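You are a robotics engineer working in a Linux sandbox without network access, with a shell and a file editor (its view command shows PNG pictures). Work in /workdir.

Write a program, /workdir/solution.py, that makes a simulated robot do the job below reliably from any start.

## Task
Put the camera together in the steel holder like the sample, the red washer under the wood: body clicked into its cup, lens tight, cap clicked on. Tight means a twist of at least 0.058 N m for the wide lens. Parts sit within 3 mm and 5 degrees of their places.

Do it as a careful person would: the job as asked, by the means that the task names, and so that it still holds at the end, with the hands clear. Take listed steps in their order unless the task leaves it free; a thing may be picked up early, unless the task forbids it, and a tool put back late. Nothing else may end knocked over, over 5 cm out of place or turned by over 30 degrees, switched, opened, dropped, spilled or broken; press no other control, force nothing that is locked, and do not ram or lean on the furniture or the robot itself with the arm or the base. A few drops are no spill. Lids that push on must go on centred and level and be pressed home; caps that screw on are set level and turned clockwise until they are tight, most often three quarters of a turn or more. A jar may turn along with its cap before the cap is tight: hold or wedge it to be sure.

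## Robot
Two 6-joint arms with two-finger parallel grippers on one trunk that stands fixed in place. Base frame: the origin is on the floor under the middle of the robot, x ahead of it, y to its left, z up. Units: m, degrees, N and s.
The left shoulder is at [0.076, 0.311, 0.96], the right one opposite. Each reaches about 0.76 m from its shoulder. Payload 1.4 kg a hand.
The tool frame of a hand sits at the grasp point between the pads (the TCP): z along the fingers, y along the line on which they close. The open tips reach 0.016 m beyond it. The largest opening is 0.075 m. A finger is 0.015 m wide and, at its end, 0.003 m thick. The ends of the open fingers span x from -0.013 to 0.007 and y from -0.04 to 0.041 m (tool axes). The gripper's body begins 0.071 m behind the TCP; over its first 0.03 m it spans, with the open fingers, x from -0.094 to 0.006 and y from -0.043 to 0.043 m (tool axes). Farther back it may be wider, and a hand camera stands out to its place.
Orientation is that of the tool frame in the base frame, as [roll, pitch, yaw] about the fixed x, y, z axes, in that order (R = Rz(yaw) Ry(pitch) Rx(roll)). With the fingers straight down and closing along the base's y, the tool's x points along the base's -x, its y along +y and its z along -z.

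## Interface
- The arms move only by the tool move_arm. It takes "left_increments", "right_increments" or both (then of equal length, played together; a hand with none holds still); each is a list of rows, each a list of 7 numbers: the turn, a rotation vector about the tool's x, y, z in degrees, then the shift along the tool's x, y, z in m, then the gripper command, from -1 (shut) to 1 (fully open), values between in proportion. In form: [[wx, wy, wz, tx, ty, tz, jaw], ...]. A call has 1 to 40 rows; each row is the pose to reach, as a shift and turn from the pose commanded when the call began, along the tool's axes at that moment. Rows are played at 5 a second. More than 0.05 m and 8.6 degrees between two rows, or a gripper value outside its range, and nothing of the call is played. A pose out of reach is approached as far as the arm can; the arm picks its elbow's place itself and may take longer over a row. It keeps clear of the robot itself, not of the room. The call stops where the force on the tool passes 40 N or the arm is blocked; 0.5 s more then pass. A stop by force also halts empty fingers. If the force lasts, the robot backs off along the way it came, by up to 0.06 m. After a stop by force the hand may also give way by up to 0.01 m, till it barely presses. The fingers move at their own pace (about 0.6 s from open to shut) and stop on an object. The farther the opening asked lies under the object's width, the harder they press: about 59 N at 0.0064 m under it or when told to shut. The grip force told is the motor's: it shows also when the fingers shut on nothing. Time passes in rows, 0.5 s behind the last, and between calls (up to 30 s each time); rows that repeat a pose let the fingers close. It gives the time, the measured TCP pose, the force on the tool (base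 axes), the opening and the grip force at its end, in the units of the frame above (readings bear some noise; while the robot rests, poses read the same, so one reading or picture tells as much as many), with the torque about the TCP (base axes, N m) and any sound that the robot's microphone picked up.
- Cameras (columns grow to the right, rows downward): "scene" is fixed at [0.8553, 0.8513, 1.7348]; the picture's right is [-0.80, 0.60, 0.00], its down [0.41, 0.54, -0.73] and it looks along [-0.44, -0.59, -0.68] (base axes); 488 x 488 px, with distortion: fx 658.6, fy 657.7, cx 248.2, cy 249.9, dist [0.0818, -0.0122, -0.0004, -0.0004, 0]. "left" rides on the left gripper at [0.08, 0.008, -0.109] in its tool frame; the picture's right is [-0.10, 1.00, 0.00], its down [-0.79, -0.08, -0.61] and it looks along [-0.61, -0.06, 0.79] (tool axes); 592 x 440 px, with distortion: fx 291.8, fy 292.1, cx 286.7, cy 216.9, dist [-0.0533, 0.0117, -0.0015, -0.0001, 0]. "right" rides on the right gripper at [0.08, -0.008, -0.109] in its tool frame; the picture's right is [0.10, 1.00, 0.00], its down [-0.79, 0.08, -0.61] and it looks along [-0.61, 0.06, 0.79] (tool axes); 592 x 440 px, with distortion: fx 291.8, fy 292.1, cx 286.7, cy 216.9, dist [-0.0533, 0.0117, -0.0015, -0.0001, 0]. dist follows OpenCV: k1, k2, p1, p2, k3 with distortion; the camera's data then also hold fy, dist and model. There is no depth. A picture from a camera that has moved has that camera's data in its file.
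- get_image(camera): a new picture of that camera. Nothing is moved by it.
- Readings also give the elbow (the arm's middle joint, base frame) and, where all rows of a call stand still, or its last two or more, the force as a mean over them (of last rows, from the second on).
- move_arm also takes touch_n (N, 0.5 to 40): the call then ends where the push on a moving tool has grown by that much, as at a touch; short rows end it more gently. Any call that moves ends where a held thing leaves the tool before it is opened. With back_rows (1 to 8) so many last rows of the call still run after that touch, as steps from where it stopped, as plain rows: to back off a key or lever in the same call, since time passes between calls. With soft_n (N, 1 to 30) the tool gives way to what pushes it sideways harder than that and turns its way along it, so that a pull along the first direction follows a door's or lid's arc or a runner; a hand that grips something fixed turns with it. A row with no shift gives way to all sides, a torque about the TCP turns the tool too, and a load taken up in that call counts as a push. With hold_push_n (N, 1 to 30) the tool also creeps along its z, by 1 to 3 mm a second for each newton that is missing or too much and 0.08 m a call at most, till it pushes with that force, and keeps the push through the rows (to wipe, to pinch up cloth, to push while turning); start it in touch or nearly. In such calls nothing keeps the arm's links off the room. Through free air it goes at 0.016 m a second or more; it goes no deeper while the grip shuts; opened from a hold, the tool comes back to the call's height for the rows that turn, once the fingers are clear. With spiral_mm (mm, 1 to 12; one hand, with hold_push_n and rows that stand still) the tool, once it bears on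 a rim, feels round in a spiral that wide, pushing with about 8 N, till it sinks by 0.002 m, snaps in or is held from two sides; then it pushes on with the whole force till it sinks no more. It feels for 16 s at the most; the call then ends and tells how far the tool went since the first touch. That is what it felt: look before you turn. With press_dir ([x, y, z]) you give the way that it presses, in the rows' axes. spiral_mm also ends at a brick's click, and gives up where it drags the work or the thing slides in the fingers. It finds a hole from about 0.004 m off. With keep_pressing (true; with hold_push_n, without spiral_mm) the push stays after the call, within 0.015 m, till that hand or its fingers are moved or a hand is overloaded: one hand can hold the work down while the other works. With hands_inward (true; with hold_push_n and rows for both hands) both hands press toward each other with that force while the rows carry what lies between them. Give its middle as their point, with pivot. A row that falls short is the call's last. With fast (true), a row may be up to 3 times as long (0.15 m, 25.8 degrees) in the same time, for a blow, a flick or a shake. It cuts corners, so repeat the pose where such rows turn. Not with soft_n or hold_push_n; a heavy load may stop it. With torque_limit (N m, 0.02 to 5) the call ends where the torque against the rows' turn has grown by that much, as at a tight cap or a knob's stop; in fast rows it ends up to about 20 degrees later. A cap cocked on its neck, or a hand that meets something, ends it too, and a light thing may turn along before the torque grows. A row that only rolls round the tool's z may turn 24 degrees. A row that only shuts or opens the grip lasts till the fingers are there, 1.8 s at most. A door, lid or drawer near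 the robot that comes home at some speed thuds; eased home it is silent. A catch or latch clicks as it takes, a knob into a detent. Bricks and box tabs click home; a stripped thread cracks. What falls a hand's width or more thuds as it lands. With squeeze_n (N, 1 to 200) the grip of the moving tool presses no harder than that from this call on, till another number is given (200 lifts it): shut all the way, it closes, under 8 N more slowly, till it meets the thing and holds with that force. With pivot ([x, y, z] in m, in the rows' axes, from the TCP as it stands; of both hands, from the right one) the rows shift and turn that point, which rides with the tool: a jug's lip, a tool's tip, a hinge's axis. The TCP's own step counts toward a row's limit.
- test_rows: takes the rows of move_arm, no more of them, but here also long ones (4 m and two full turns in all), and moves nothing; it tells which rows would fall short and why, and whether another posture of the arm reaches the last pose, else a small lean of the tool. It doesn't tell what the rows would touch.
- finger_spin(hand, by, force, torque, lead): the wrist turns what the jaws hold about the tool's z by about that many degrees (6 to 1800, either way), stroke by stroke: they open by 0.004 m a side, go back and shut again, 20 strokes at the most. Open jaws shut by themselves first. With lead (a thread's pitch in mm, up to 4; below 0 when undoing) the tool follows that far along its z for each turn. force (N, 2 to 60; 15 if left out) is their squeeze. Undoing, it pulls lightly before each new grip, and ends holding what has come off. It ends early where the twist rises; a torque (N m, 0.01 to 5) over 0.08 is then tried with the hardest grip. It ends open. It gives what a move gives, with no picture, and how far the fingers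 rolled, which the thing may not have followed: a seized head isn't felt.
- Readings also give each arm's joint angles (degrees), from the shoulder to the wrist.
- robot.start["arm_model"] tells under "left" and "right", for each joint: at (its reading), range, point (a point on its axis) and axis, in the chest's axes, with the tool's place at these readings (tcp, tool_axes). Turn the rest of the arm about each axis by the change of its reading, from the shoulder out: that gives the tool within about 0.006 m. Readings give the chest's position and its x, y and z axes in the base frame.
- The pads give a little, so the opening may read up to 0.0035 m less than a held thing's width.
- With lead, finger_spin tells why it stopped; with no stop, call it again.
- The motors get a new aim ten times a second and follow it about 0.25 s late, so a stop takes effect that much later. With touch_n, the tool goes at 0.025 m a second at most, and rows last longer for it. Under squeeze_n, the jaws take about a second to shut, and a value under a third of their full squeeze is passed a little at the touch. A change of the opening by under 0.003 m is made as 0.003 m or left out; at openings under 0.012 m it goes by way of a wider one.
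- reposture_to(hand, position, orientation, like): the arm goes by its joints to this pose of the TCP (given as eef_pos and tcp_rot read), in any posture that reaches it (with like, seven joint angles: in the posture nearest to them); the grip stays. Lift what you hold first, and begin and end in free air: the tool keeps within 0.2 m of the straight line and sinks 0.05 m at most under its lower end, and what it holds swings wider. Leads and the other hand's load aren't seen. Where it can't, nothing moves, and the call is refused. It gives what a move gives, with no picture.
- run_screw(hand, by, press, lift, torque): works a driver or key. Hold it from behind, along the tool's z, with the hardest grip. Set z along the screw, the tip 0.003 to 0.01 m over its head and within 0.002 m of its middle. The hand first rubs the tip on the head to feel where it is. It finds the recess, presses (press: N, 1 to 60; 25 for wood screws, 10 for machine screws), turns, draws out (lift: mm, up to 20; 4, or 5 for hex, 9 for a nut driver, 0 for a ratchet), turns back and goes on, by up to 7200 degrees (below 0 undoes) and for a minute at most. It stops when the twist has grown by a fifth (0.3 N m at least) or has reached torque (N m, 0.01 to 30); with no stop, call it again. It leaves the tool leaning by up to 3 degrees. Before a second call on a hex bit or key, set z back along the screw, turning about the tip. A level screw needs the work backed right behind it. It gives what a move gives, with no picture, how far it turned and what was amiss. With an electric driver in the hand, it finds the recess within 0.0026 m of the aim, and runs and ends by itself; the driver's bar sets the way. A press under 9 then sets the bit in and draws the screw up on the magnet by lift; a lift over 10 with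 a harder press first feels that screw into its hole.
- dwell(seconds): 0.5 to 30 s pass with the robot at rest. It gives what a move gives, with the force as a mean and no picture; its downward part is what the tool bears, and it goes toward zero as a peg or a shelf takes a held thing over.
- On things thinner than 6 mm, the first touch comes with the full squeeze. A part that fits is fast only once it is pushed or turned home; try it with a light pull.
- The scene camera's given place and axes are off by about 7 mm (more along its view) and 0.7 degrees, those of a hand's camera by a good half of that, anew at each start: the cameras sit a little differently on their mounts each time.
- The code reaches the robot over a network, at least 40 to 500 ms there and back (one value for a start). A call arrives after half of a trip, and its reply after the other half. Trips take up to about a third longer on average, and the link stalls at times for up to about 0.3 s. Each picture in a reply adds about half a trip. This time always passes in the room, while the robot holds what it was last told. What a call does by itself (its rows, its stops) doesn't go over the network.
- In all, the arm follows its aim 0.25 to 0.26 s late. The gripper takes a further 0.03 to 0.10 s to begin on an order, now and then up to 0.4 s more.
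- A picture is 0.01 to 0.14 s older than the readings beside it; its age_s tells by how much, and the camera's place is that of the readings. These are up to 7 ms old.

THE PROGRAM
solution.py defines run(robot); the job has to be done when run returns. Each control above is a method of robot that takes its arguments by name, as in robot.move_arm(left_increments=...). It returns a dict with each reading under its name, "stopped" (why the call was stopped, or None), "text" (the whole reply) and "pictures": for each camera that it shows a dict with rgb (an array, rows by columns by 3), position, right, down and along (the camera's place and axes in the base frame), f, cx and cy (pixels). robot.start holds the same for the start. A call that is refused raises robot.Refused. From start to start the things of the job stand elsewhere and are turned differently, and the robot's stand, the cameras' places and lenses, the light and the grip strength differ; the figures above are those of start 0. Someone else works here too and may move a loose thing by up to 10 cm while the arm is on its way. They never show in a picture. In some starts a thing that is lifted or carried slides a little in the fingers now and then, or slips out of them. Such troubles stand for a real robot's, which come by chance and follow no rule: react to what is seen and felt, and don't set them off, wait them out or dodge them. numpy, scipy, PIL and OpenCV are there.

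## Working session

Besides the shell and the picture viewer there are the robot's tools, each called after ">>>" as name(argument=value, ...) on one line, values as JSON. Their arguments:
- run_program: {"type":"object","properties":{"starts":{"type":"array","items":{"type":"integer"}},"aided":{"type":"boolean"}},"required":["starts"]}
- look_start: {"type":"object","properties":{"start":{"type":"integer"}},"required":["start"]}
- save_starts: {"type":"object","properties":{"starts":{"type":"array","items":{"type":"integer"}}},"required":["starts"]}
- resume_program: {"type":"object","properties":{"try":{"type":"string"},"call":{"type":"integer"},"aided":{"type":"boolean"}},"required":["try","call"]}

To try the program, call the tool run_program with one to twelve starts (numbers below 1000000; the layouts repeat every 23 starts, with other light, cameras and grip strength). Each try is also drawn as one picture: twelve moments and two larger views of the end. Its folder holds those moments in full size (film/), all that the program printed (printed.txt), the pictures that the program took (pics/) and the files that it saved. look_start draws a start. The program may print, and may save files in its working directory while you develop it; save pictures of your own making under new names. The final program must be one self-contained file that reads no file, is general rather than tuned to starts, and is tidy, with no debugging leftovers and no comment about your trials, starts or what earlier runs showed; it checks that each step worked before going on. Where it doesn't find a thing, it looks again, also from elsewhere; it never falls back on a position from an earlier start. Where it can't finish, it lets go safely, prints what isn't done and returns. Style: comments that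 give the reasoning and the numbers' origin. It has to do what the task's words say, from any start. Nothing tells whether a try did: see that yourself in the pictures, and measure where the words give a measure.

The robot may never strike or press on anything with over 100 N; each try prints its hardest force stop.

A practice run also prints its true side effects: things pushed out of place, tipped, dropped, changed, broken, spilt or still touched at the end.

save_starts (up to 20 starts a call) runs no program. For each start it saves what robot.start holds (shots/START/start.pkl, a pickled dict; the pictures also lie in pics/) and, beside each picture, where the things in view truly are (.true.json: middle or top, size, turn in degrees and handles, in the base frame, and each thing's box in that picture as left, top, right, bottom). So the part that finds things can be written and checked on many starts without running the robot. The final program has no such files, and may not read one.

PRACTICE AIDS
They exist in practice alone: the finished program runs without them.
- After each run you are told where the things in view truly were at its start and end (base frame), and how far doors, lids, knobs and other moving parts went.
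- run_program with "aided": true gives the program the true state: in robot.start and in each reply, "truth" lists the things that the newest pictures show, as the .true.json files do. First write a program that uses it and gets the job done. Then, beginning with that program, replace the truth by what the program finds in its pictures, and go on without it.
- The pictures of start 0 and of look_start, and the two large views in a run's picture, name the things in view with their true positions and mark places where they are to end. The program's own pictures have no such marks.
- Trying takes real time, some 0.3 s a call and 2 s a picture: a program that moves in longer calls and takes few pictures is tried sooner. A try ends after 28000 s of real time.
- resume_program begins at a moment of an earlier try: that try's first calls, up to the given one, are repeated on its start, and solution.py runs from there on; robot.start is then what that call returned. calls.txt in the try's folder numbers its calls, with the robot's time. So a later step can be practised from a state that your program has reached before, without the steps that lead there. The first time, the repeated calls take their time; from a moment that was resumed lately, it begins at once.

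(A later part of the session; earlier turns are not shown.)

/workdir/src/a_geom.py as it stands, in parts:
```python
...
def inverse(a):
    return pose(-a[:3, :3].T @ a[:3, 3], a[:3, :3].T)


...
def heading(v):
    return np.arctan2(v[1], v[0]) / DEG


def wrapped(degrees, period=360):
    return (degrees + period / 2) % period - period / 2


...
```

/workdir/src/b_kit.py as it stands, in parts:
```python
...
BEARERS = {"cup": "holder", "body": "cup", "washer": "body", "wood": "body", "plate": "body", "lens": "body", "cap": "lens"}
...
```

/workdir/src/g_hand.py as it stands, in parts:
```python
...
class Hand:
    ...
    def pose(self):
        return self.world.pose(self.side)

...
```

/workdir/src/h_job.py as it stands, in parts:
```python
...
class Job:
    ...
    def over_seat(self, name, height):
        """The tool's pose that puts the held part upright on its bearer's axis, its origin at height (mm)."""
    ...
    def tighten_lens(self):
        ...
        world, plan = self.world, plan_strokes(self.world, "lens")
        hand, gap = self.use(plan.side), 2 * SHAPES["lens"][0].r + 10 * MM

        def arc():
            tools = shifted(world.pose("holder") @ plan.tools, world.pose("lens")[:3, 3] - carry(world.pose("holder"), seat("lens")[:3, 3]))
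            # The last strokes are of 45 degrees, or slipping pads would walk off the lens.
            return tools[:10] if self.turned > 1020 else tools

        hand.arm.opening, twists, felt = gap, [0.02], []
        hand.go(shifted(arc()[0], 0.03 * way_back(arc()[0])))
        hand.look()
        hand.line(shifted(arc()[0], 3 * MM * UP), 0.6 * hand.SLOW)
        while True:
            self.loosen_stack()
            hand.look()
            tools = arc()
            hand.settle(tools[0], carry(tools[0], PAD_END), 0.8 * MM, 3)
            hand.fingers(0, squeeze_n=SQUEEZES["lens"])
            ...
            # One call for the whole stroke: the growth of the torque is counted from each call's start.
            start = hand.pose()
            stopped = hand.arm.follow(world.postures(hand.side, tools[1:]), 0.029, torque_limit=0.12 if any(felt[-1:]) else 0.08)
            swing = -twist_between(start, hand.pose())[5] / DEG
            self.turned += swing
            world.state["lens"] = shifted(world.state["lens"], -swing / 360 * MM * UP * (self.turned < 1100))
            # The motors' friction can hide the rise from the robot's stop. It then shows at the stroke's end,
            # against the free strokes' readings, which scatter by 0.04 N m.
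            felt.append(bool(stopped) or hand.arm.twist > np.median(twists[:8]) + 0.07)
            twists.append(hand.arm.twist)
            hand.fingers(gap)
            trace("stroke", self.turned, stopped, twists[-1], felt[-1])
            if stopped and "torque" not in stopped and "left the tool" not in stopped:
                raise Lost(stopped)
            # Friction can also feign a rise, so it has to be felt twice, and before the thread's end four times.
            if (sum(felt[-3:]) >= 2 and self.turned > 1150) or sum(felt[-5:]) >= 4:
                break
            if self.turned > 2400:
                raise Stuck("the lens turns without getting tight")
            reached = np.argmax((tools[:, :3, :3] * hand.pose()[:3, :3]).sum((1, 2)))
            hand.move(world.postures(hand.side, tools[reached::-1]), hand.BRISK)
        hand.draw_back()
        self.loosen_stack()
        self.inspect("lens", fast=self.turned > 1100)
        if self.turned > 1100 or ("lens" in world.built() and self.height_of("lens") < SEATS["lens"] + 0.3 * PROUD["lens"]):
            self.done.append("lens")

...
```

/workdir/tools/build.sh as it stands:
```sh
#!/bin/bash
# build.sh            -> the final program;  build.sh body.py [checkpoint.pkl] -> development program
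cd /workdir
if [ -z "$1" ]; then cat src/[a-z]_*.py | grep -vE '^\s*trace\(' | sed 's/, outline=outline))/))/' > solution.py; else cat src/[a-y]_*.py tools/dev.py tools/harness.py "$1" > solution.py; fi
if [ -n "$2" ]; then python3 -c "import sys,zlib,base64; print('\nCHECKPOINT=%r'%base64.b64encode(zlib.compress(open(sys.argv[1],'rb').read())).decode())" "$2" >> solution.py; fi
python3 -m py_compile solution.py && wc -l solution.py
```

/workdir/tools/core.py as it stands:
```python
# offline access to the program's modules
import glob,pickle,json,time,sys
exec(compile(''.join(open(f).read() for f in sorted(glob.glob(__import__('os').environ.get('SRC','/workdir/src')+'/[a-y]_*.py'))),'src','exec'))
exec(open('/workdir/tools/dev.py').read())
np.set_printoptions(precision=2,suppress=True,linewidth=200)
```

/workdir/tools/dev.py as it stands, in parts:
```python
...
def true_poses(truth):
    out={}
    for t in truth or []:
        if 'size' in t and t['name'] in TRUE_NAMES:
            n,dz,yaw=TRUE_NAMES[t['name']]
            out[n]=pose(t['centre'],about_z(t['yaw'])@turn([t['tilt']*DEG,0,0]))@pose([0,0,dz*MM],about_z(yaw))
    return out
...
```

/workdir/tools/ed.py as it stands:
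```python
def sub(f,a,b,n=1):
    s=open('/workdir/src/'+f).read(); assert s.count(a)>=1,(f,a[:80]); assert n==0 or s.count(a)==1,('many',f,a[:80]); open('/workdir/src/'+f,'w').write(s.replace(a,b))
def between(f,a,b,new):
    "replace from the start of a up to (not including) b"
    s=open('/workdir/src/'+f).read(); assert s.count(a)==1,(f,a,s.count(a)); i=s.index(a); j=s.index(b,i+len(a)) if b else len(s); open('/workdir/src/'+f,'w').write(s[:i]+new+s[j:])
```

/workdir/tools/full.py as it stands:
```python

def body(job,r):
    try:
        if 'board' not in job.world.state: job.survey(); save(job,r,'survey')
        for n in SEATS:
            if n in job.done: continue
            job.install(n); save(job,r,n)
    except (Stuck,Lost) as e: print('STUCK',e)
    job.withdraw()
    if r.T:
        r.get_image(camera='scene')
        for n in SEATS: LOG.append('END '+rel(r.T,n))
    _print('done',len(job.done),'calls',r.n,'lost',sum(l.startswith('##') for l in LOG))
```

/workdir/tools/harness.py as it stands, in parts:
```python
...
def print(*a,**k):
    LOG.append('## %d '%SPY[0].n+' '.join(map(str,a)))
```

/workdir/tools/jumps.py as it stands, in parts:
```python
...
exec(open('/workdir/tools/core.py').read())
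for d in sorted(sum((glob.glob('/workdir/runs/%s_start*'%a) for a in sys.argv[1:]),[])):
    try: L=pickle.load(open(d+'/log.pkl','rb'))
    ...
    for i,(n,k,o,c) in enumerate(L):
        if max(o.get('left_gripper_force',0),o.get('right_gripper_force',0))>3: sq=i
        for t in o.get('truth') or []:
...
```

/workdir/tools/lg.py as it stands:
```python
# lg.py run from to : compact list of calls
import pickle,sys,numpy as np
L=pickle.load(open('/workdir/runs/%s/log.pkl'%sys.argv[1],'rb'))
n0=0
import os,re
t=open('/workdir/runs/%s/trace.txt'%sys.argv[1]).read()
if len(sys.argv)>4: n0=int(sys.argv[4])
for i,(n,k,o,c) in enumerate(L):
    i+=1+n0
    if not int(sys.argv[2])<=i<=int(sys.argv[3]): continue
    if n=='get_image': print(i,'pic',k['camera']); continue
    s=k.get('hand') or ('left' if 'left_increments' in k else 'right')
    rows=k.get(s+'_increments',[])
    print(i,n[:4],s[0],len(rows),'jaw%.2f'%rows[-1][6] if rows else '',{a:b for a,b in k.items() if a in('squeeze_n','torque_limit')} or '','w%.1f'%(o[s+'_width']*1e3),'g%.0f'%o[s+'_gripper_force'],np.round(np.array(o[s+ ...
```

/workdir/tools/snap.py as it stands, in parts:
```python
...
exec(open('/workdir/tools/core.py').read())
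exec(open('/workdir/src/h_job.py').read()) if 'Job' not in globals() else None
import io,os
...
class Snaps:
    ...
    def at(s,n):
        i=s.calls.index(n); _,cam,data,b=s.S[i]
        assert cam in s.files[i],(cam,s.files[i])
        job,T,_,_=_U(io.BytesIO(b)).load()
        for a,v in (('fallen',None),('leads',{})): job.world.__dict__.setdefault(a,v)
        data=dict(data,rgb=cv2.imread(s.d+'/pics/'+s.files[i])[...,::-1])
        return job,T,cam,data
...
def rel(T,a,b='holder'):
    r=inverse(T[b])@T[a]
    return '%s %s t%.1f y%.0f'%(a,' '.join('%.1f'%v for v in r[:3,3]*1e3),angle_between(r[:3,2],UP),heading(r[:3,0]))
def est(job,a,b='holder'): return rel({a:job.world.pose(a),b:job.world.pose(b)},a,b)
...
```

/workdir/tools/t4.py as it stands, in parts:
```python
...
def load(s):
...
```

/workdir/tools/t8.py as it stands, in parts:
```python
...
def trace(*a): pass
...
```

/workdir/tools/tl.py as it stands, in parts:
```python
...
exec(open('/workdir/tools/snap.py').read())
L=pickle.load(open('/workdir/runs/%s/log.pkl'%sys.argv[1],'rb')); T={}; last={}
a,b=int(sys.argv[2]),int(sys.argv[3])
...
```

```bash
cd /workdir; cat > /tmp/w2.py <<'EOF'
import os,sys
os.environ['OMP_NUM_THREADS']='1'
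exec(open('/workdir/tools/snap.py').read())
S=Snaps(sys.argv[1]); name=sys.argv[4]; gate=float(sys.argv[5])
for c in S.calls:
    if not int(sys.argv[2])<=c<=int(sys.argv[3]): continue
    job,T,cam,data=S.at(c); w=job.world; h=job.hand
    if cam==h.side or not h.held: continue
    g=job.over_seat(name,gate)@w.state[name]; r=inverse(w.pose('holder'))@g
    arc=h.arc(w.pose(name)[:3,3])
    top=lambda P:(inverse(P['holder'])@P['body']@np.array([0,0,.062,1]))[:2]*1e3
    print(c,'goal',np.round(r[:2,3]*1e3,1),'arc',np.round(arc/arc[2],2)[:2],'top true',np.round(top(T),1),rel(T,'body'),'|',est(job,'body'),'|',rel(T,name),'H',np.round(T['holder'][:2,3]*1e3))
EOF
OMP_NUM_THREADS=1 python3 /tmp/w2.py 040_start110 186 236 washer 87.5; python3 tools/lg.py 040_start110 190 234 | grep -v pic | cut -c1-120
```

```text
186 goal [-0.1  0.1] arc [ 0.14 -0.08] top true [1. 0.] body 1.0 0.0 25.6 t0.0 y90 | body -0.1 0.0 25.4 t0.0 y90 | washer -1.9 -1.0 114.0 t2.0 y-47 H [555.  10.]
190 goal [ 0.3 -0.3] arc [ 0.15 -0.08] top true [1. 0.] body 1.0 0.0 25.6 t0.0 y90 | body 0.3 -0.3 25.4 t0.0 y90 | washer 1.0 -1.0 107.0 t1.0 y-47 H [555.  10.]
193 goal [ 0.4 -0.4] arc [ 0.17 -0.09] top true [1. 0.] body 1.0 0.0 25.6 t0.0 y90 | body 0.4 -0.4 25.4 t0.0 y90 | washer -0.9 0.0 97.0 t2.0 y-47 H [555.  10.]
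197 goal [ 0.5 -0.4] arc [ 0.17 -0.1 ] top true [1. 0.] body 1.0 0.0 25.6 t0.0 y90 | body 0.5 -0.5 25.4 t0.0 y90 | washer 3.0 0.0 91.0 t1.0 y-46 H [555.  10.]
201 goal [ 0.5 -0.5] arc [ 0.17 -0.1 ] top true [1. 0.] body 1.0 0.0 25.6 t0.0 y90 | body 0.5 -0.5 25.3 t0.1 y90 | washer 3.0 -1.0 92.0 t1.0 y-46 H [555.  10.]
204 goal [ 0.5 -0.5] arc [ 0.18 -0.1 ] top true [ 1. -1.] body 1.0 -1.0 25.6 t0.0 y90 | body 0.6 -0.6 25.4 t0.1 y89 | washer 2.0 -1.0 87.0 t1.0 y-46 H [555.  10.]
208 goal [ 0.1 -0.6] arc [ 0.18 -0.1 ] top true [ 1.8 -2. ] body -0.4 -2.0 25.6 t2.0 y90 | body 0.1 -0.6 26.0 t0.1 y90 | washer 3.1 -3.0 87.0 t2.0 y-46 H [555.  10.]
211 goal [ 0.5 -1. ] arc [ 0.18 -0.1 ] top true [ 0.4 -1. ] body -0.7 -1.0 25.6 t1.0 y90 | body 0.6 -1.0 25.6 t0.0 y90 | washer 3.1 -3.0 89.0 t2.0 y-46 H [555.  10.]
214 goal [ 0.5 -1. ] arc [ 0.18 -0.1 ] top true [0. 0.] body 0.0 0.0 25.6 t0.0 y90 | body 0.5 -1.0 25.5 t0.1 y90 | washer 1.0 -2.0 90.0 t1.0 y-47 H [555.  10.]
217 goal [ 0.4 -1. ] arc [ 0.18 -0.1 ] top true [ 0. -1.] body 0.0 -1.0 25.6 t0.0 y90 | body 0.5 -1.0 25.6 t0.1 y90 | washer 2.1 -2.0 86.0 t2.0 y-47 H [555.  10.]
221 goal [ 0.2 -0.7] arc [ 0.18 -0.1 ] top true [ 1.8 -2. ] body -0.4 -2.0 25.6 t2.0 y90 | body 0.3 -0.7 25.9 t0.1 y90 | washer 3.1 -3.0 87.0 t2.0 y-47 H [555.  10.]
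224 goal [ 0.6 -1.2] arc [ 0.18 -0.1 ] top true [ 0.4 -1. ] body -0.7 -1.0 25.6 t1.0 y90 | body 0.7 -1.1 25.7 t0.1 y90 | washer 3.1 -4.0 90.0 t2.0 y-47 H [555.  10.]
227 goal [ 0.6 -1.1] arc [ 0.18 -0.1 ] top true [ 0. -1.] body 0.0 -1.0 25.6 t0.0 y90 | body 0.7 -1.1 25.6 t0.1 y90 | washer 4.0 -2.0 90.0 t1.0 y-47 H [555.  10.]
230 goal [ 0.6 -1.1] arc [ 0.18 -0.1 ] top true [ 1.4 -1. ] body 0.3 -1.0 25.6 t1.0 y90 | body 0.7 -1.1 25.6 t0.1 y90 | washer 4.0 -3.0 88.0 t1.0 y-47 H [555.  10.]
234 goal [ 0.4 -0.9] arc [ 0.18 -0.1 ] top true [ 2.2 -2. ] body -1.1 -2.0 25.7 t3.0 y90 | body 0.5 -0.9 26.1 t0.1 y90 | washer 6.1 -4.0 89.0 t2.0 y-47 H [555.  10.]
191 move l 12 jaw-1.00  w36.7 g14 [551.1  12.8 865.9] [29.1, 39.6, 0.0, 89.2, 2.3, 85.1, -3.2] 
194 move l 12 jaw-1.00  w36.7 g14 [553.4  10.2 859. ] [29.5, 40.3, 0.0, 90.7, -1.4, 85.9, -3.5] 
195 move l 9 jaw-1.00  w36.7 g14 [553.8  11.  859.1] [29.4, 40.3, 0.0, 90.7, -1.4, 85.9, -2.7] 
198 move l 9 jaw-1.00  w36.7 g14 [551.9  10.8 858.1] [29.4, 40.3, 0.0, 90.7, -0.9, 85.7, -2.9] 
199 move l 10 jaw-1.00  w36.7 g14 [553.3   9.6 859.9] [29.4, 40.3, 0.0, 90.6, -1.4, 85.6, -2.4] 
202 move l 12 jaw-1.00  w36.7 g14 [553.1   9.9 854.3] [29.4, 40.9, 0.0, 90.6, -1.6, 85.6, -2.4] 
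205 move l 26 jaw-1.00  w36.7 g15 [554.    9.7 854.5] [29.3, 41.1, 0.0, 90.4, -1.7, 85.4, -2.3] 
206 move l 26 jaw-1.00  w36.7 g14 [553.7   7.7 854.8] [29.4, 41.0, 0.0, 90.9, -2.6, 85.2, -2.4] 
209 move l 10 jaw-1.00  w36.7 g14 [554.3   8.1 856.7] [29.3, 40.8, 0.0, 90.8, -2.5, 85.2, -2.4] 
212 move l 10 jaw-1.00  w36.7 g14 [552.5   9.8 857.4] [29.3, 40.0, 0.0, 92.6, -4.3, 85.2, -2.6] 
215 move l 11 jaw-1.00  w36.7 g14 [552.6   9.6 854.1] [29.3, 40.4, 0.0, 92.6, -4.5, 85.2, -2.6] 
218 move l 26 jaw-1.00  w36.7 g14 [554.1   7.9 854.7] [29.4, 40.6, 0.0, 92.5, -5.1, 85.2, -2.6] 
219 move l 26 jaw-1.00  w36.7 g14 [552.8   7.2 854.4] [29.5, 40.5, 0.0, 92.8, -5.4, 85.3, -2.5] 
222 move l 10 jaw-1.00  w36.7 g14 [553.4   6.9 857.4] [29.6, 40.2, 0.0, 92.8, -5.5, 85.4, -2.5] 
225 move l 11 jaw-1.00  w36.7 g14 [553.8   8.4 857.4] [29.6, 39.8, 0.0, 94.0, -7.1, 85.9, -3.0] 
228 move l 12 jaw-1.00  w36.7 g14 [554.6   7.7 855.8] [29.6, 40.2, 0.0, 93.9, -7.5, 85.8, -3.0] 
231 move l 27 jaw-1.00  w36.7 g14 [556.4   8.5 856. ] [29.4, 40.3, 0.0, 93.9, -8.0, 85.5, -2.9] 
232 move l 27 jaw-1.00  w36.7 g14 [555.9   6.6 855.7] [29.5, 40.3, 0.0, 94.2, -8.7, 85.5, -2.8] 
```

```bash
cd /workdir; cat > /tmp/w5.py <<'EOF'
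import os,sys,glob
os.environ['OMP_NUM_THREADS']='1'
exec(open('/workdir/tools/snap.py').read())
rows=[]
for d in sorted(glob.glob('/workdir/runs/03[89]_start*')+glob.glob('/workdir/runs/040_start*')):
    run=os.path.basename(d); S=Snaps(run); last=None
    for l in open(d+'/trace.txt'):
        p=l.split()
        if len(p)>2 and p[1]=='plan': last=None
        if len(p)<4 or p[1]!='gate': continue
        n,name,gate,h=int(p[0]),p[2],float(p[3]),float(p[4])
        k=last[1]+1 if last and last[0]==(name,gate) else 0; last=((name,gate),k)
        job,T,cam,data=S.at(n); w=job.world
        if not job.hand.held: continue
        back=inverse(w.pose('holder'))
        off=((back@w.pose(name))-(back@job.over_seat(name,gate)@w.state[name]))[:2,3]*1e3
        b=BEARERS[name]; P=inverse(T['holder'])@T[name]; B=inverse(T['holder'])@T[b]
        toff=(P[:3,3]-(B[:3,3]+B[:3,2]*(gate*1e-3-B[2,3])))[:2]*1e3
        rows.append((run,name,gate,k,h<gate-2,off,toff,h))
pickle.dump(rows,open('/tmp/gates.pkl','wb'))
EOF
OMP_NUM_THREADS=1 python3 /tmp/w5.py; python3 - <<'EOF'
import pickle,numpy as np
np.set_printoptions(precision=1,suppress=True,linewidth=220)
R=pickle.load(open('/tmp/gates.pkl','rb'))
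for key in sorted({(r[1],r[2]) for r in R}):
    a=[r for r in R if (r[1],r[2])==key]
    dips=[r for r in a if r[3]%2==0]; rubs=[r for r in a if r[3]%2==1]
    print(key,'dips %d/%d'%(sum(r[4] for r in dips),len(dips)),'rubs %d/%d'%(sum(r[4] for r in rubs),len(rubs)),'mean off',np.mean([r[5] for r in dips],0),'sd',np.std([r[5] for r in dips],0),'failed:',' '.join(str(r[5]) for r in dips if not r[4]))
EOF
```

```text
('body', 29.7) dips 22/29 rubs 6/7 mean off [-0.8  0.4] sd [0.5 0.4] failed: [-0. -0.] [-0.2  0.5] [-0.3  0.6] [-0.9  0.6] [-1.1  0.9] [-0.7  0.7] [-0.5  0.2]
('body', 47.5) dips 27/28 rubs 1/1 mean off [-1.1  0.5] sd [0.4 0.5] failed: [-0.5  0.5]
('body', 53.0) dips 27/28 rubs 1/1 mean off [-1.5  0.5] sd [0.7 0.7] failed: [-1.3  0.4]
('cap', 113.0) dips 24/26 rubs 1/1 mean off [-0.4  0.2] sd [0.4 0.4] failed: [-0.1  0.2] [-0.3  0.2]
('cup', 24.3) dips 17/28 rubs 10/10 mean off [-0.9  0. ] sd [0.4 0.3] failed: [-1.   0.5] [-1.1 -0.5] [-0.8 -0.3] [-0.5  0.7] [-0.  -0.1] [-1.3  0.2] [-0.9  0.6] [-0.4  0. ] [-0.7 -0.1] [-1.   0.1] [-1.2 -0.8]
('cup', 53.0) dips 20/28 rubs 7/7 mean off [-0.7  0.2] sd [0.4 0.4] failed: [-0.6  0.4] [-0.7 -0.4] [-0.3  0.3] [-0.2  0.2] [-1.8  0.4] [-0.3 -0. ] [ 0.2 -0.1] [-0.7  0.1]
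('lens', 104.0) dips 18/29 rubs 8/11 mean off [0.1 0.2] sd [1.1 0.3] failed: [0.3 0.4] [0.4 0.2] [1.9 0.9] [1.9 0.2] [ 4.4 -0.1] [-0.4  0.4] [-0.7  0.4] [-0.   0.1] [0.7 0.6] [0.6 0.7] [-0.9 -0.5]
('plate', 104.0) dips 23/41 rubs 2/15 mean off [-0.2  0. ] sd [1.  0.7] failed: [ 1.  -0.5] [ 2.  -0.5] [ 1.5 -0.6] [ 1.5 -0.6] [-0.1  0.2] [ 0.6 -0.2] [ 1.5 -0.1] [ 2.4 -0.7] [-0.2 -0.3] [0.2 0.6] [ 0.3 -1.9] [ 0.2 -0.5] [-0.1 -0.7] [ 1.9 -0.1] [-1.1 -1.1] [-0.4 -0. ] [-0.7  0.8] [-0.8  0.5]
('washer', 87.5) dips 19/35 rubs 7/13 mean off [-0.1 -0. ] sd [0.9 0.5] failed: [ 0.6 -0.1] [-0.5 -0.1] [0.4 0.1] [ 0.2 -0.6] [0.4 0.4] [0.1 0.7] [-0.4 -0.4] [1.  0.2] [1.4 1.2] [1.9 0.9] [-1.4  0.3] [-0.2 -0.1] [ 1.  -0.2] [ 0.5 -0.4] [ 3.2 -1.4] [-1.   0.2]
('washer', 104.0) dips 27/29 rubs 2/2 mean off [-0.7  0.4] sd [0.8 0.7] failed: [-0.3  0.3] [0.9 0.8]
('wood', 74.0) dips 23/28 rubs 4/4 mean off [-0.9 -0.1] sd [0.4 0.5] failed: [-1.6  0.2] [-1.6  0.7] [-1.  -0.4] [-1.2  0.1] [-0.8  0.2]
('wood', 87.5) dips 21/29 rubs 7/7 mean off [-0.6 -0.1] sd [0.5 0.5] failed: [-0.7  0.4] [0.  0.1] [-0.3  0.4] [-0.9  0.1] [-0.6  0.2] [-0.7 -1.1] [-0.5 -0.4] [1.  0.2]
('wood', 104.0) dips 29/32 rubs 2/2 mean off [-0.8 -0. ] sd [0.7 0.9] failed: [-1.7  1.5] [-0.3 -0.4] [-0.6  0. ]
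```

```bash
cd /workdir; cat > /tmp/w6.py <<'EOF'
import os,sys,glob
exec(open('/workdir/tools/snap.py').read())
for d in sorted(glob.glob('/workdir/runs/%s_start*'%sys.argv[1])):
    L=pickle.load(open(d+'/log.pkl','rb')); lines=[l.split() for l in open(d+'/trace.txt')]
    st=[(int(p[0]),float(p[2]),p[-1] if 'T:' not in p else p[p.index('T:')-1],p[p.index('T:')-2], 'stop' if 'torque' in p else '') for p in lines if len(p)>2 and p[1]=='stroke']
    if not st: continue
    T={}; yaw={}
    for i,(n,k,o,c) in enumerate(L):
        t=true_poses(o.get('truth')); T.update(t)
        if 'lens' in t: yaw[i+1]=(heading(T['lens'][:3,0]),T['lens'][2,3])
    ks=sorted(yaw); first=max(k for k in ks if k<st[0][0]); tot=0; prev=yaw[first][0]; out=[]; pt=0
    for n,turned,felt,tw,stop in st:
        k=min(k for k in ks if k>n); dy=(prev-yaw[k][0]+20)%360-20; prev=yaw[k][0]; tot+=dy
        out.append('%.0f/%.0f%s%s(%s)'%(dy,turned-pt,'*' if felt=='True' else '','S' if stop else '',tw)); pt=turned
    print(os.path.basename(d),len(st),'true total %.0f hand %.0f'%(tot,pt),' '.join(out[-5:]))
EOF
OMP_NUM_THREADS=1 python3 /tmp/w6.py 040;  OMP_NUM_THREADS=1 python3 /tmp/w6.py 039
```

```text
040_start101 24 true total 1043 hand 1614 0/44(0.06) 1/44(0.08) 0/45*(0.11) 2/45(0.07) 1/44*(0.12)
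040_start102 14 true total 1038 hand 1166 89/90(-0.03) 89/90(0.00) 89/90(0.06) 42/44*(0.17) 11/44*(0.17)
040_start108 14 true total 1037 hand 1154 88/89(0.02) 89/90(0.06) 87/90(0.09) 31/32*S(0.01) 26/44*(0.10)
040_start110 19 true total 1046 hand 1388 8/45(0.05) 1/45(0.08) 1/43*(0.15) 1/44(0.08) 0/44*(0.15)
040_start111 14 true total 1038 hand 1167 89/90(-0.02) 90/90(0.01) 86/89(0.05) 44/44*(0.11) 14/44*(0.14)
040_start113 24 true total 1048 hand 1619 1/45(0.06) 0/45(0.08) 0/44*(0.15) 1/45(0.06) 1/45*(0.11)
040_start92 14 true total 1032 hand 1168 89/90(-0.06) 89/90(-0.04) 89/90(0.02) 43/44*(0.12) 7/44*(0.13)
040_start93 14 true total 1038 hand 1167 91/90(-0.02) 90/90(-0.03) 89/90(-0.04) 42/44*(0.20) 8/44*(0.08)
040_start96 14 true total 1041 hand 1171 88/90(0.03) 92/90(0.00) 91/91(0.02) 44/45*(0.16) 14/44*(0.11)
040_start97 14 true total 1048 hand 1168 89/90(0.01) 90/90(0.00) 90/90(0.05) 43/44*(0.10) 20/44*(0.14)
040_start98 14 true total 1036 hand 1165 89/90(0.04) 90/90(0.05) 89/90(0.03) 42/44*(0.13) 13/44*(0.20)
040_start99 15 true total 1038 hand 1211 90/90(0.00) 89/90(0.07) 39/44(0.07) 7/43*(0.15) 8/44*(0.10)
039_start78 15 true total 1048 hand 1212 89/90(-0.01) 89/90(-0.01) 39/44(0.06) 22/44*(0.13) 5/44*(0.11)
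039_start83 15 true total 1052 hand 1210 88/90(0.00) 88/89(0.05) 44/44(0.08) 16/44*(0.16) 15/44*(0.17)
039_start84 15 true total 1041 hand 1185 90/90(-0.01) 89/90(0.05) 43/44*(0.11) 8/17*S(0.02) 3/43*(0.19)
039_start85 14 true total 1037 hand 1167 89/90(0.06) 90/90(0.02) 89/90(0.02) 42/44*(0.12) 12/44*(0.14)
039_start86 15 true total 1040 hand 1211 89/90(0.04) 90/90(0.00) 42/44(0.06) 12/44*(0.11) 2/44*(0.16)
039_start87 14 true total 1045 hand 1170 89/90(0.06) 89/90*(0.09) 87/90(0.05) 40/45*(0.12) 24/44*(0.23)
039_start89 14 true total 1026 hand 1166 89/90(0.07) 89/90(0.02) 88/89(-0.01) 42/44*(0.13) 2/44*(0.11)
039_start91 16 true total 1042 hand 1242 88/90(0.01) 43/44(0.05) 3/44(0.06) 9/30*S(-0.02) 2/44*(0.12)
```

```bash
cd /workdir; sed -i "s/' '.join(out\[-5:\])/' '.join(out[-int(sys.argv[2]):])/" /tmp/w6.py; OMP_NUM_THREADS=1 python3 /tmp/w6.py 039 30 | grep -E "start89|start83"; grep -E "stroke|inspect lens" runs/039_start89/trace.txt | cut -c1-150; grep "inspect plate\|inspect body\|inspect wood" runs/039_start89/trace.txt | cut -c1-150; python3 - <<'EOF'
import pickle
L=pickle.load(open('/workdir/runs/039_start89/log.pkl','rb'))
for n,k,o,c in L[::-1]:
    if o.get('truth'):
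        for t in o['truth']:
            if 'lens' in str(t.get('name')): print(t)
        break
EOF
```

```text
039_start83 15 true total 1052 hand 1210 0/90(0.07) 89/90(0.00) 89/90(-0.02) 89/89(0.04) 89/90(-0.01) 89/90(0.02) 89/90(-0.01) 88/90(-0.04) 89/90(0.01) 90/91(0.01) 88/90(0.00) 88/89(0.05) 44/44(0.08) 16/44*(0.16) 15/44*(0.17)
039_start89 14 true total 1026 hand 1166 0/90(0.01) 89/89(0.06) 90/90(0.00) 89/90(0.06) 90/90(0.02) 89/90(-0.01) 90/90(-0.01) 89/90(0.04) 90/90(0.00) 89/90(0.07) 89/90(0.02) 88/89(-0.01) 42/44*(0.13) 2/44*(0.11)
313 inspect lens [w1.66] [-0.2  0.1  2.8  0.   0.  -0. ] T: 0.0 0.0 98.7 t0 y26 E: -0.6 -0.0 99.0 t0 y-0
320 stroke 89.9 None 0.01 False T: 0.0 0.0 98.7 t0 y-63 E: -0.8 -0.1 98.9 t0 y-0
326 stroke 179.2 None 0.06 False T: 0.0 -1.0 97.7 t0 y-152 E: -0.5 -0.3 98.7 t0 y-1
332 stroke 269.4 None 0.00 False T: 0.0 0.0 97.7 t0 y118 E: -0.8 -0.4 98.5 t0 y-1
338 stroke 359.3 None 0.06 False T: 0.0 0.0 97.7 t0 y29 E: -0.8 -0.2 98.4 t0 y-1
346 stroke 449.8 None 0.02 False T: 0.0 0.0 97.7 t0 y-61 E: -0.8 -0.4 98.0 t0 y-1
351 stroke 539.6 None -0.01 False T: 0.0 -1.0 97.7 t0 y-150 E: -0.8 -0.3 97.9 t0 y-1
357 stroke 629.7 None -0.01 False T: 0.0 -1.0 96.7 t0 y120 E: -0.9 -0.5 97.7 t0 y-1
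363 stroke 719.9 None 0.04 False T: 0.0 0.0 96.7 t0 y31 E: -0.9 -0.4 97.6 t0 y-1
369 stroke 809.9 None 0.00 False T: 0.0 0.0 96.7 t0 y-59 E: -1.0 -0.4 97.4 t0 y-1
375 stroke 899.4 None 0.07 False T: 0.0 -1.0 96.7 t0 y-148 E: -1.0 -0.2 97.3 t0 y-1
380 stroke 988.9 None 0.02 False T: 0.0 -1.0 96.7 t0 y123 E: -0.9 -0.6 97.1 t0 y-1
386 stroke 1078.2 None -0.01 False T: 0.0 -1.0 96.7 t0 y35 E: -0.8 -0.5 96.6 t0 y-1
391 stroke 1122.4 None 0.13 True T: 0.0 -1.0 95.7 t0 y-8 E: -0.8 -0.5 96.8 t0 y-1
396 stroke 1166.5 None 0.11 True T: 0.0 -1.0 95.7 t0 y-9 E: -0.9 -0.7 96.9 t0 y-1
398 inspect lens fast T: 0.0 -1.0 95.7 t0 y-9 E: -0.4 -0.2 96.5 t0 y-1
144 inspect body fast T: 1.0 0.0 25.6 t0 y91 E: -0.0 0.0 25.2 t0 y90
247 inspect wood [w1.63] [-0.3  0.1  0.1  0.   0.   0.3] T: -1.0 0.0 57.5 t0 y180 E: -0.8 0.2 57.4 t0 y0
281 inspect plate [w1.57] [-0.   0.1 -0.2  0.   0.   0. ] T: 0.0 0.0 92.0 t0 y-61 E: -0.6 0.3 92.0 t0 y-0
{'name': 'wide lens', 'centre': [0.605, 0.059, 0.862], 'size': [0.03, 0.03, 0.017], 'yaw': -9.0, 'tilt': 0, 'foot_top_z': [0.854, 0.871]}
{'name': 'lens cap', 'centre': [0.605, 0.059, 0.87], 'size': [0.035, 0.035, 0.012], 'yaw': -145.0, 'tilt': 0, 'foot_top_z': [0.864, 0.876]}
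```

```bash
cd /workdir; cat > /tmp/w7.py <<'EOF'
import os,sys,glob
exec(open('/workdir/tools/snap.py').read())
for pat in sys.argv[1:]:
  for d in sorted(glob.glob('/workdir/runs/%s_start*'%pat)):
    try: L=pickle.load(open(d+'/log.pkl','rb'))
    except Exception: continue
    lines=[l.split() for l in open(d+'/trace.txt')]
    st=[(int(p[0]),float(p[2]),float(p[p.index('T:')-2])) for p in lines if len(p)>2 and p[1]=='stroke' and 'T:' in p]
    if len(st)<10 or st[-1][0]>len(L): continue
    T={}; seq=[]
    for i,(n,k,o,c) in enumerate(L):
        t=true_poses(o.get('truth')); T.update(t)
        if 'lens' in T and 'body' in T: seq.append((i+1,heading(T['lens'][:3,0]),heading(T['body'][:3,0]),'body' in t,o.get('left_gripper_force',0)+o.get('right_gripper_force',0)))
    s=[x for x in seq if st[0][0]-4<=x[0]<=st[-1][0]+3]
    tot=sum((a[1]-b[1]+20)%360-20 for a,b in zip(s,s[1:])); bt=wrapped(s[0][2]-seq[-1][2])
    g=[L[n-2][2].get('left_gripper_force',0)+L[n-2][2].get('right_gripper_force',0) for n,_,_ in st]
    tw=[x[2] for x in st]
    print(os.path.basename(d),len(st),'lens %.0f body %.0f past %.0f'%(tot,bt,tot-bt-1080),'grip %.1f'%np.median(g),'twist rise %.2f'%(np.mean(tw[12:][-2:])-np.median(tw[:11])),'hand %.0f'%st[-1][1])
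EOF
OMP_NUM_THREADS=1 python3 /tmp/w7.py 036 038 039 040
```

```text
038_start69 15 lens 1145 body 3 past 62 grip 16.8 twist rise 0.02 hand 1185
038_start74 14 lens 1128 body 4 past 44 grip 18.6 twist rise 0.16 hand 1168
038_start75 15 lens 1129 body 3 past 46 grip 16.5 twist rise 0.04 hand 1204
038_start76 14 lens 1118 body 6 past 32 grip 16.4 twist rise 0.17 hand 1169
038_start84 15 lens 1129 body 2 past 47 grip 19.3 twist rise 0.04 hand 1173
038_start85 14 lens 1129 body 3 past 46 grip 18.6 twist rise 0.09 hand 1166
039_start78 15 lens 1137 body 3 past 54 grip 16.5 twist rise 0.12 hand 1212
039_start83 15 lens 1142 body 3 past 59 grip 18.3 twist rise 0.17 hand 1210
039_start84 15 lens 1131 body 4 past 47 grip 19.2 twist rise 0.10 hand 1185
039_start85 14 lens 1126 body 4 past 42 grip 18.6 twist rise 0.12 hand 1167
039_start86 15 lens 1130 body 4 past 46 grip 15.9 twist rise 0.15 hand 1211
039_start87 14 lens 1135 body 3 past 52 grip 16.9 twist rise 0.15 hand 1170
039_start89 14 lens 1115 body 4 past 31 grip 16.4 twist rise 0.10 hand 1166
039_start91 16 lens 1131 body 3 past 48 grip 16.2 twist rise 0.04 hand 1242
040_start101 24 lens 1132 body 4 past 48 grip 16.4 twist rise 0.10 hand 1614
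040_start102 14 lens 1127 body 4 past 43 grip 16.3 twist rise 0.18 hand 1166
040_start108 14 lens 1126 body 3 past 43 grip 18.1 twist rise 0.03 hand 1154
040_start110 19 lens 1136 body 2 past 54 grip 16.8 twist rise 0.10 hand 1388
040_start111 14 lens 1127 body 4 past 43 grip 19.3 twist rise 0.12 hand 1167
040_start113 24 lens 1139 body 4 past 55 grip 16.4 twist rise 0.07 hand 1619
040_start92 14 lens 1122 body 4 past 38 grip 16.4 twist rise 0.12 hand 1168
040_start93 14 lens 1128 body 4 past 44 grip 15.9 twist rise 0.16 hand 1167
040_start96 14 lens 1131 body 4 past 47 grip 18.8 twist rise 0.14 hand 1171
040_start97 14 lens 1137 body 4 past 53 grip 17.9 twist rise 0.11 hand 1168
040_start98 14 lens 1126 body 4 past 42 grip 16.4 twist rise 0.14 hand 1165
040_start99 15 lens 1127 body 3 past 44 grip 16.3 twist rise 0.14 hand 1211
```

```bash
cd /workdir; cat > /tmp/e4.py <<'EOF'
exec(open('/workdir/tools/ed.py').read())
sub('h_job.py','''        hand.arm.opening, twists, felt = gap, [0.02], []
''','''        hand.arm.opening, twists, felt, late = gap, [0.02], [], []
''')
sub('h_job.py','''            felt.append(bool(stopped) or hand.arm.twist > np.median(twists[:8]) + 0.07)
            twists.append(hand.arm.twist)
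''','''            rise = hand.arm.twist - np.median(twists[:8])
            felt.append(bool(stopped) or rise > 0.07)
            twists.append(hand.arm.twist)
            if self.turned > 1100 and not stopped:
                late.append(rise)
''')
sub('h_job.py','''            # Friction can also feign a rise, so it has to be felt twice, and before the thread's end four times.
            if (sum(felt[-3:]) >= 2 and self.turned > 1150) or sum(felt[-5:]) >= 4:
                break
''','''            # Friction can also feign a rise, so it has to be felt twice, and before the thread's end four times.
            # The mean of five strokes scatters less than half as much, so a smaller rise can be told in it.
            if (sum(felt[-3:]) >= 2 and self.turned > 1150) or sum(felt[-5:]) >= 4 or (len(late) >= 5 and np.mean(late[-5:]) > 0.045):
                break
''')
EOF
python3 /tmp/e4.py; grep stroke runs/040_start101/trace.txt | cut -d' ' -f3,5 | tr '\n' ';'; echo;  grep stroke runs/040_start113/trace.txt | cut -d' ' -f3,5 | tr '\n' ';'; tools/build.sh tools/full.py
```

```text
89.6 0.02;179.1 0.03;269.0 -0.02;359.1 -0.03;449.0 0.02;538.6 0.00;628.7 0.00;718.5 -0.03;808.8 -0.05;898.8 0.04;988.5 0.01;1078.3 0.01;1123.0 0.05;1167.7 0.08;1212.4 0.07;1257.3 0.08;1302.2 0.00;1346.9 0.07;1391.7 0.07;1436.2 0.06;1480.4 0.08;1525.3 0.11;1570.2 0.07;1614.4 0.12;
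91.1 0.00;181.7 0.01;272.0 0.05;362.4 -0.01;452.6 0.02;543.1 0.07;632.7 0.01;722.6 0.01;813.2 0.00;903.0 0.07;993.4 0.04;1083.8 0.04;1128.3 0.08;1172.8 0.08;1216.6 0.18;1262.1 0.07;1306.5 0.07;1350.6 0.07;1395.5 0.05;1440.1 0.06;1485.0 0.08;1529.2 0.15;1574.3 0.06;1618.9 0.11;2266 solution.py
```

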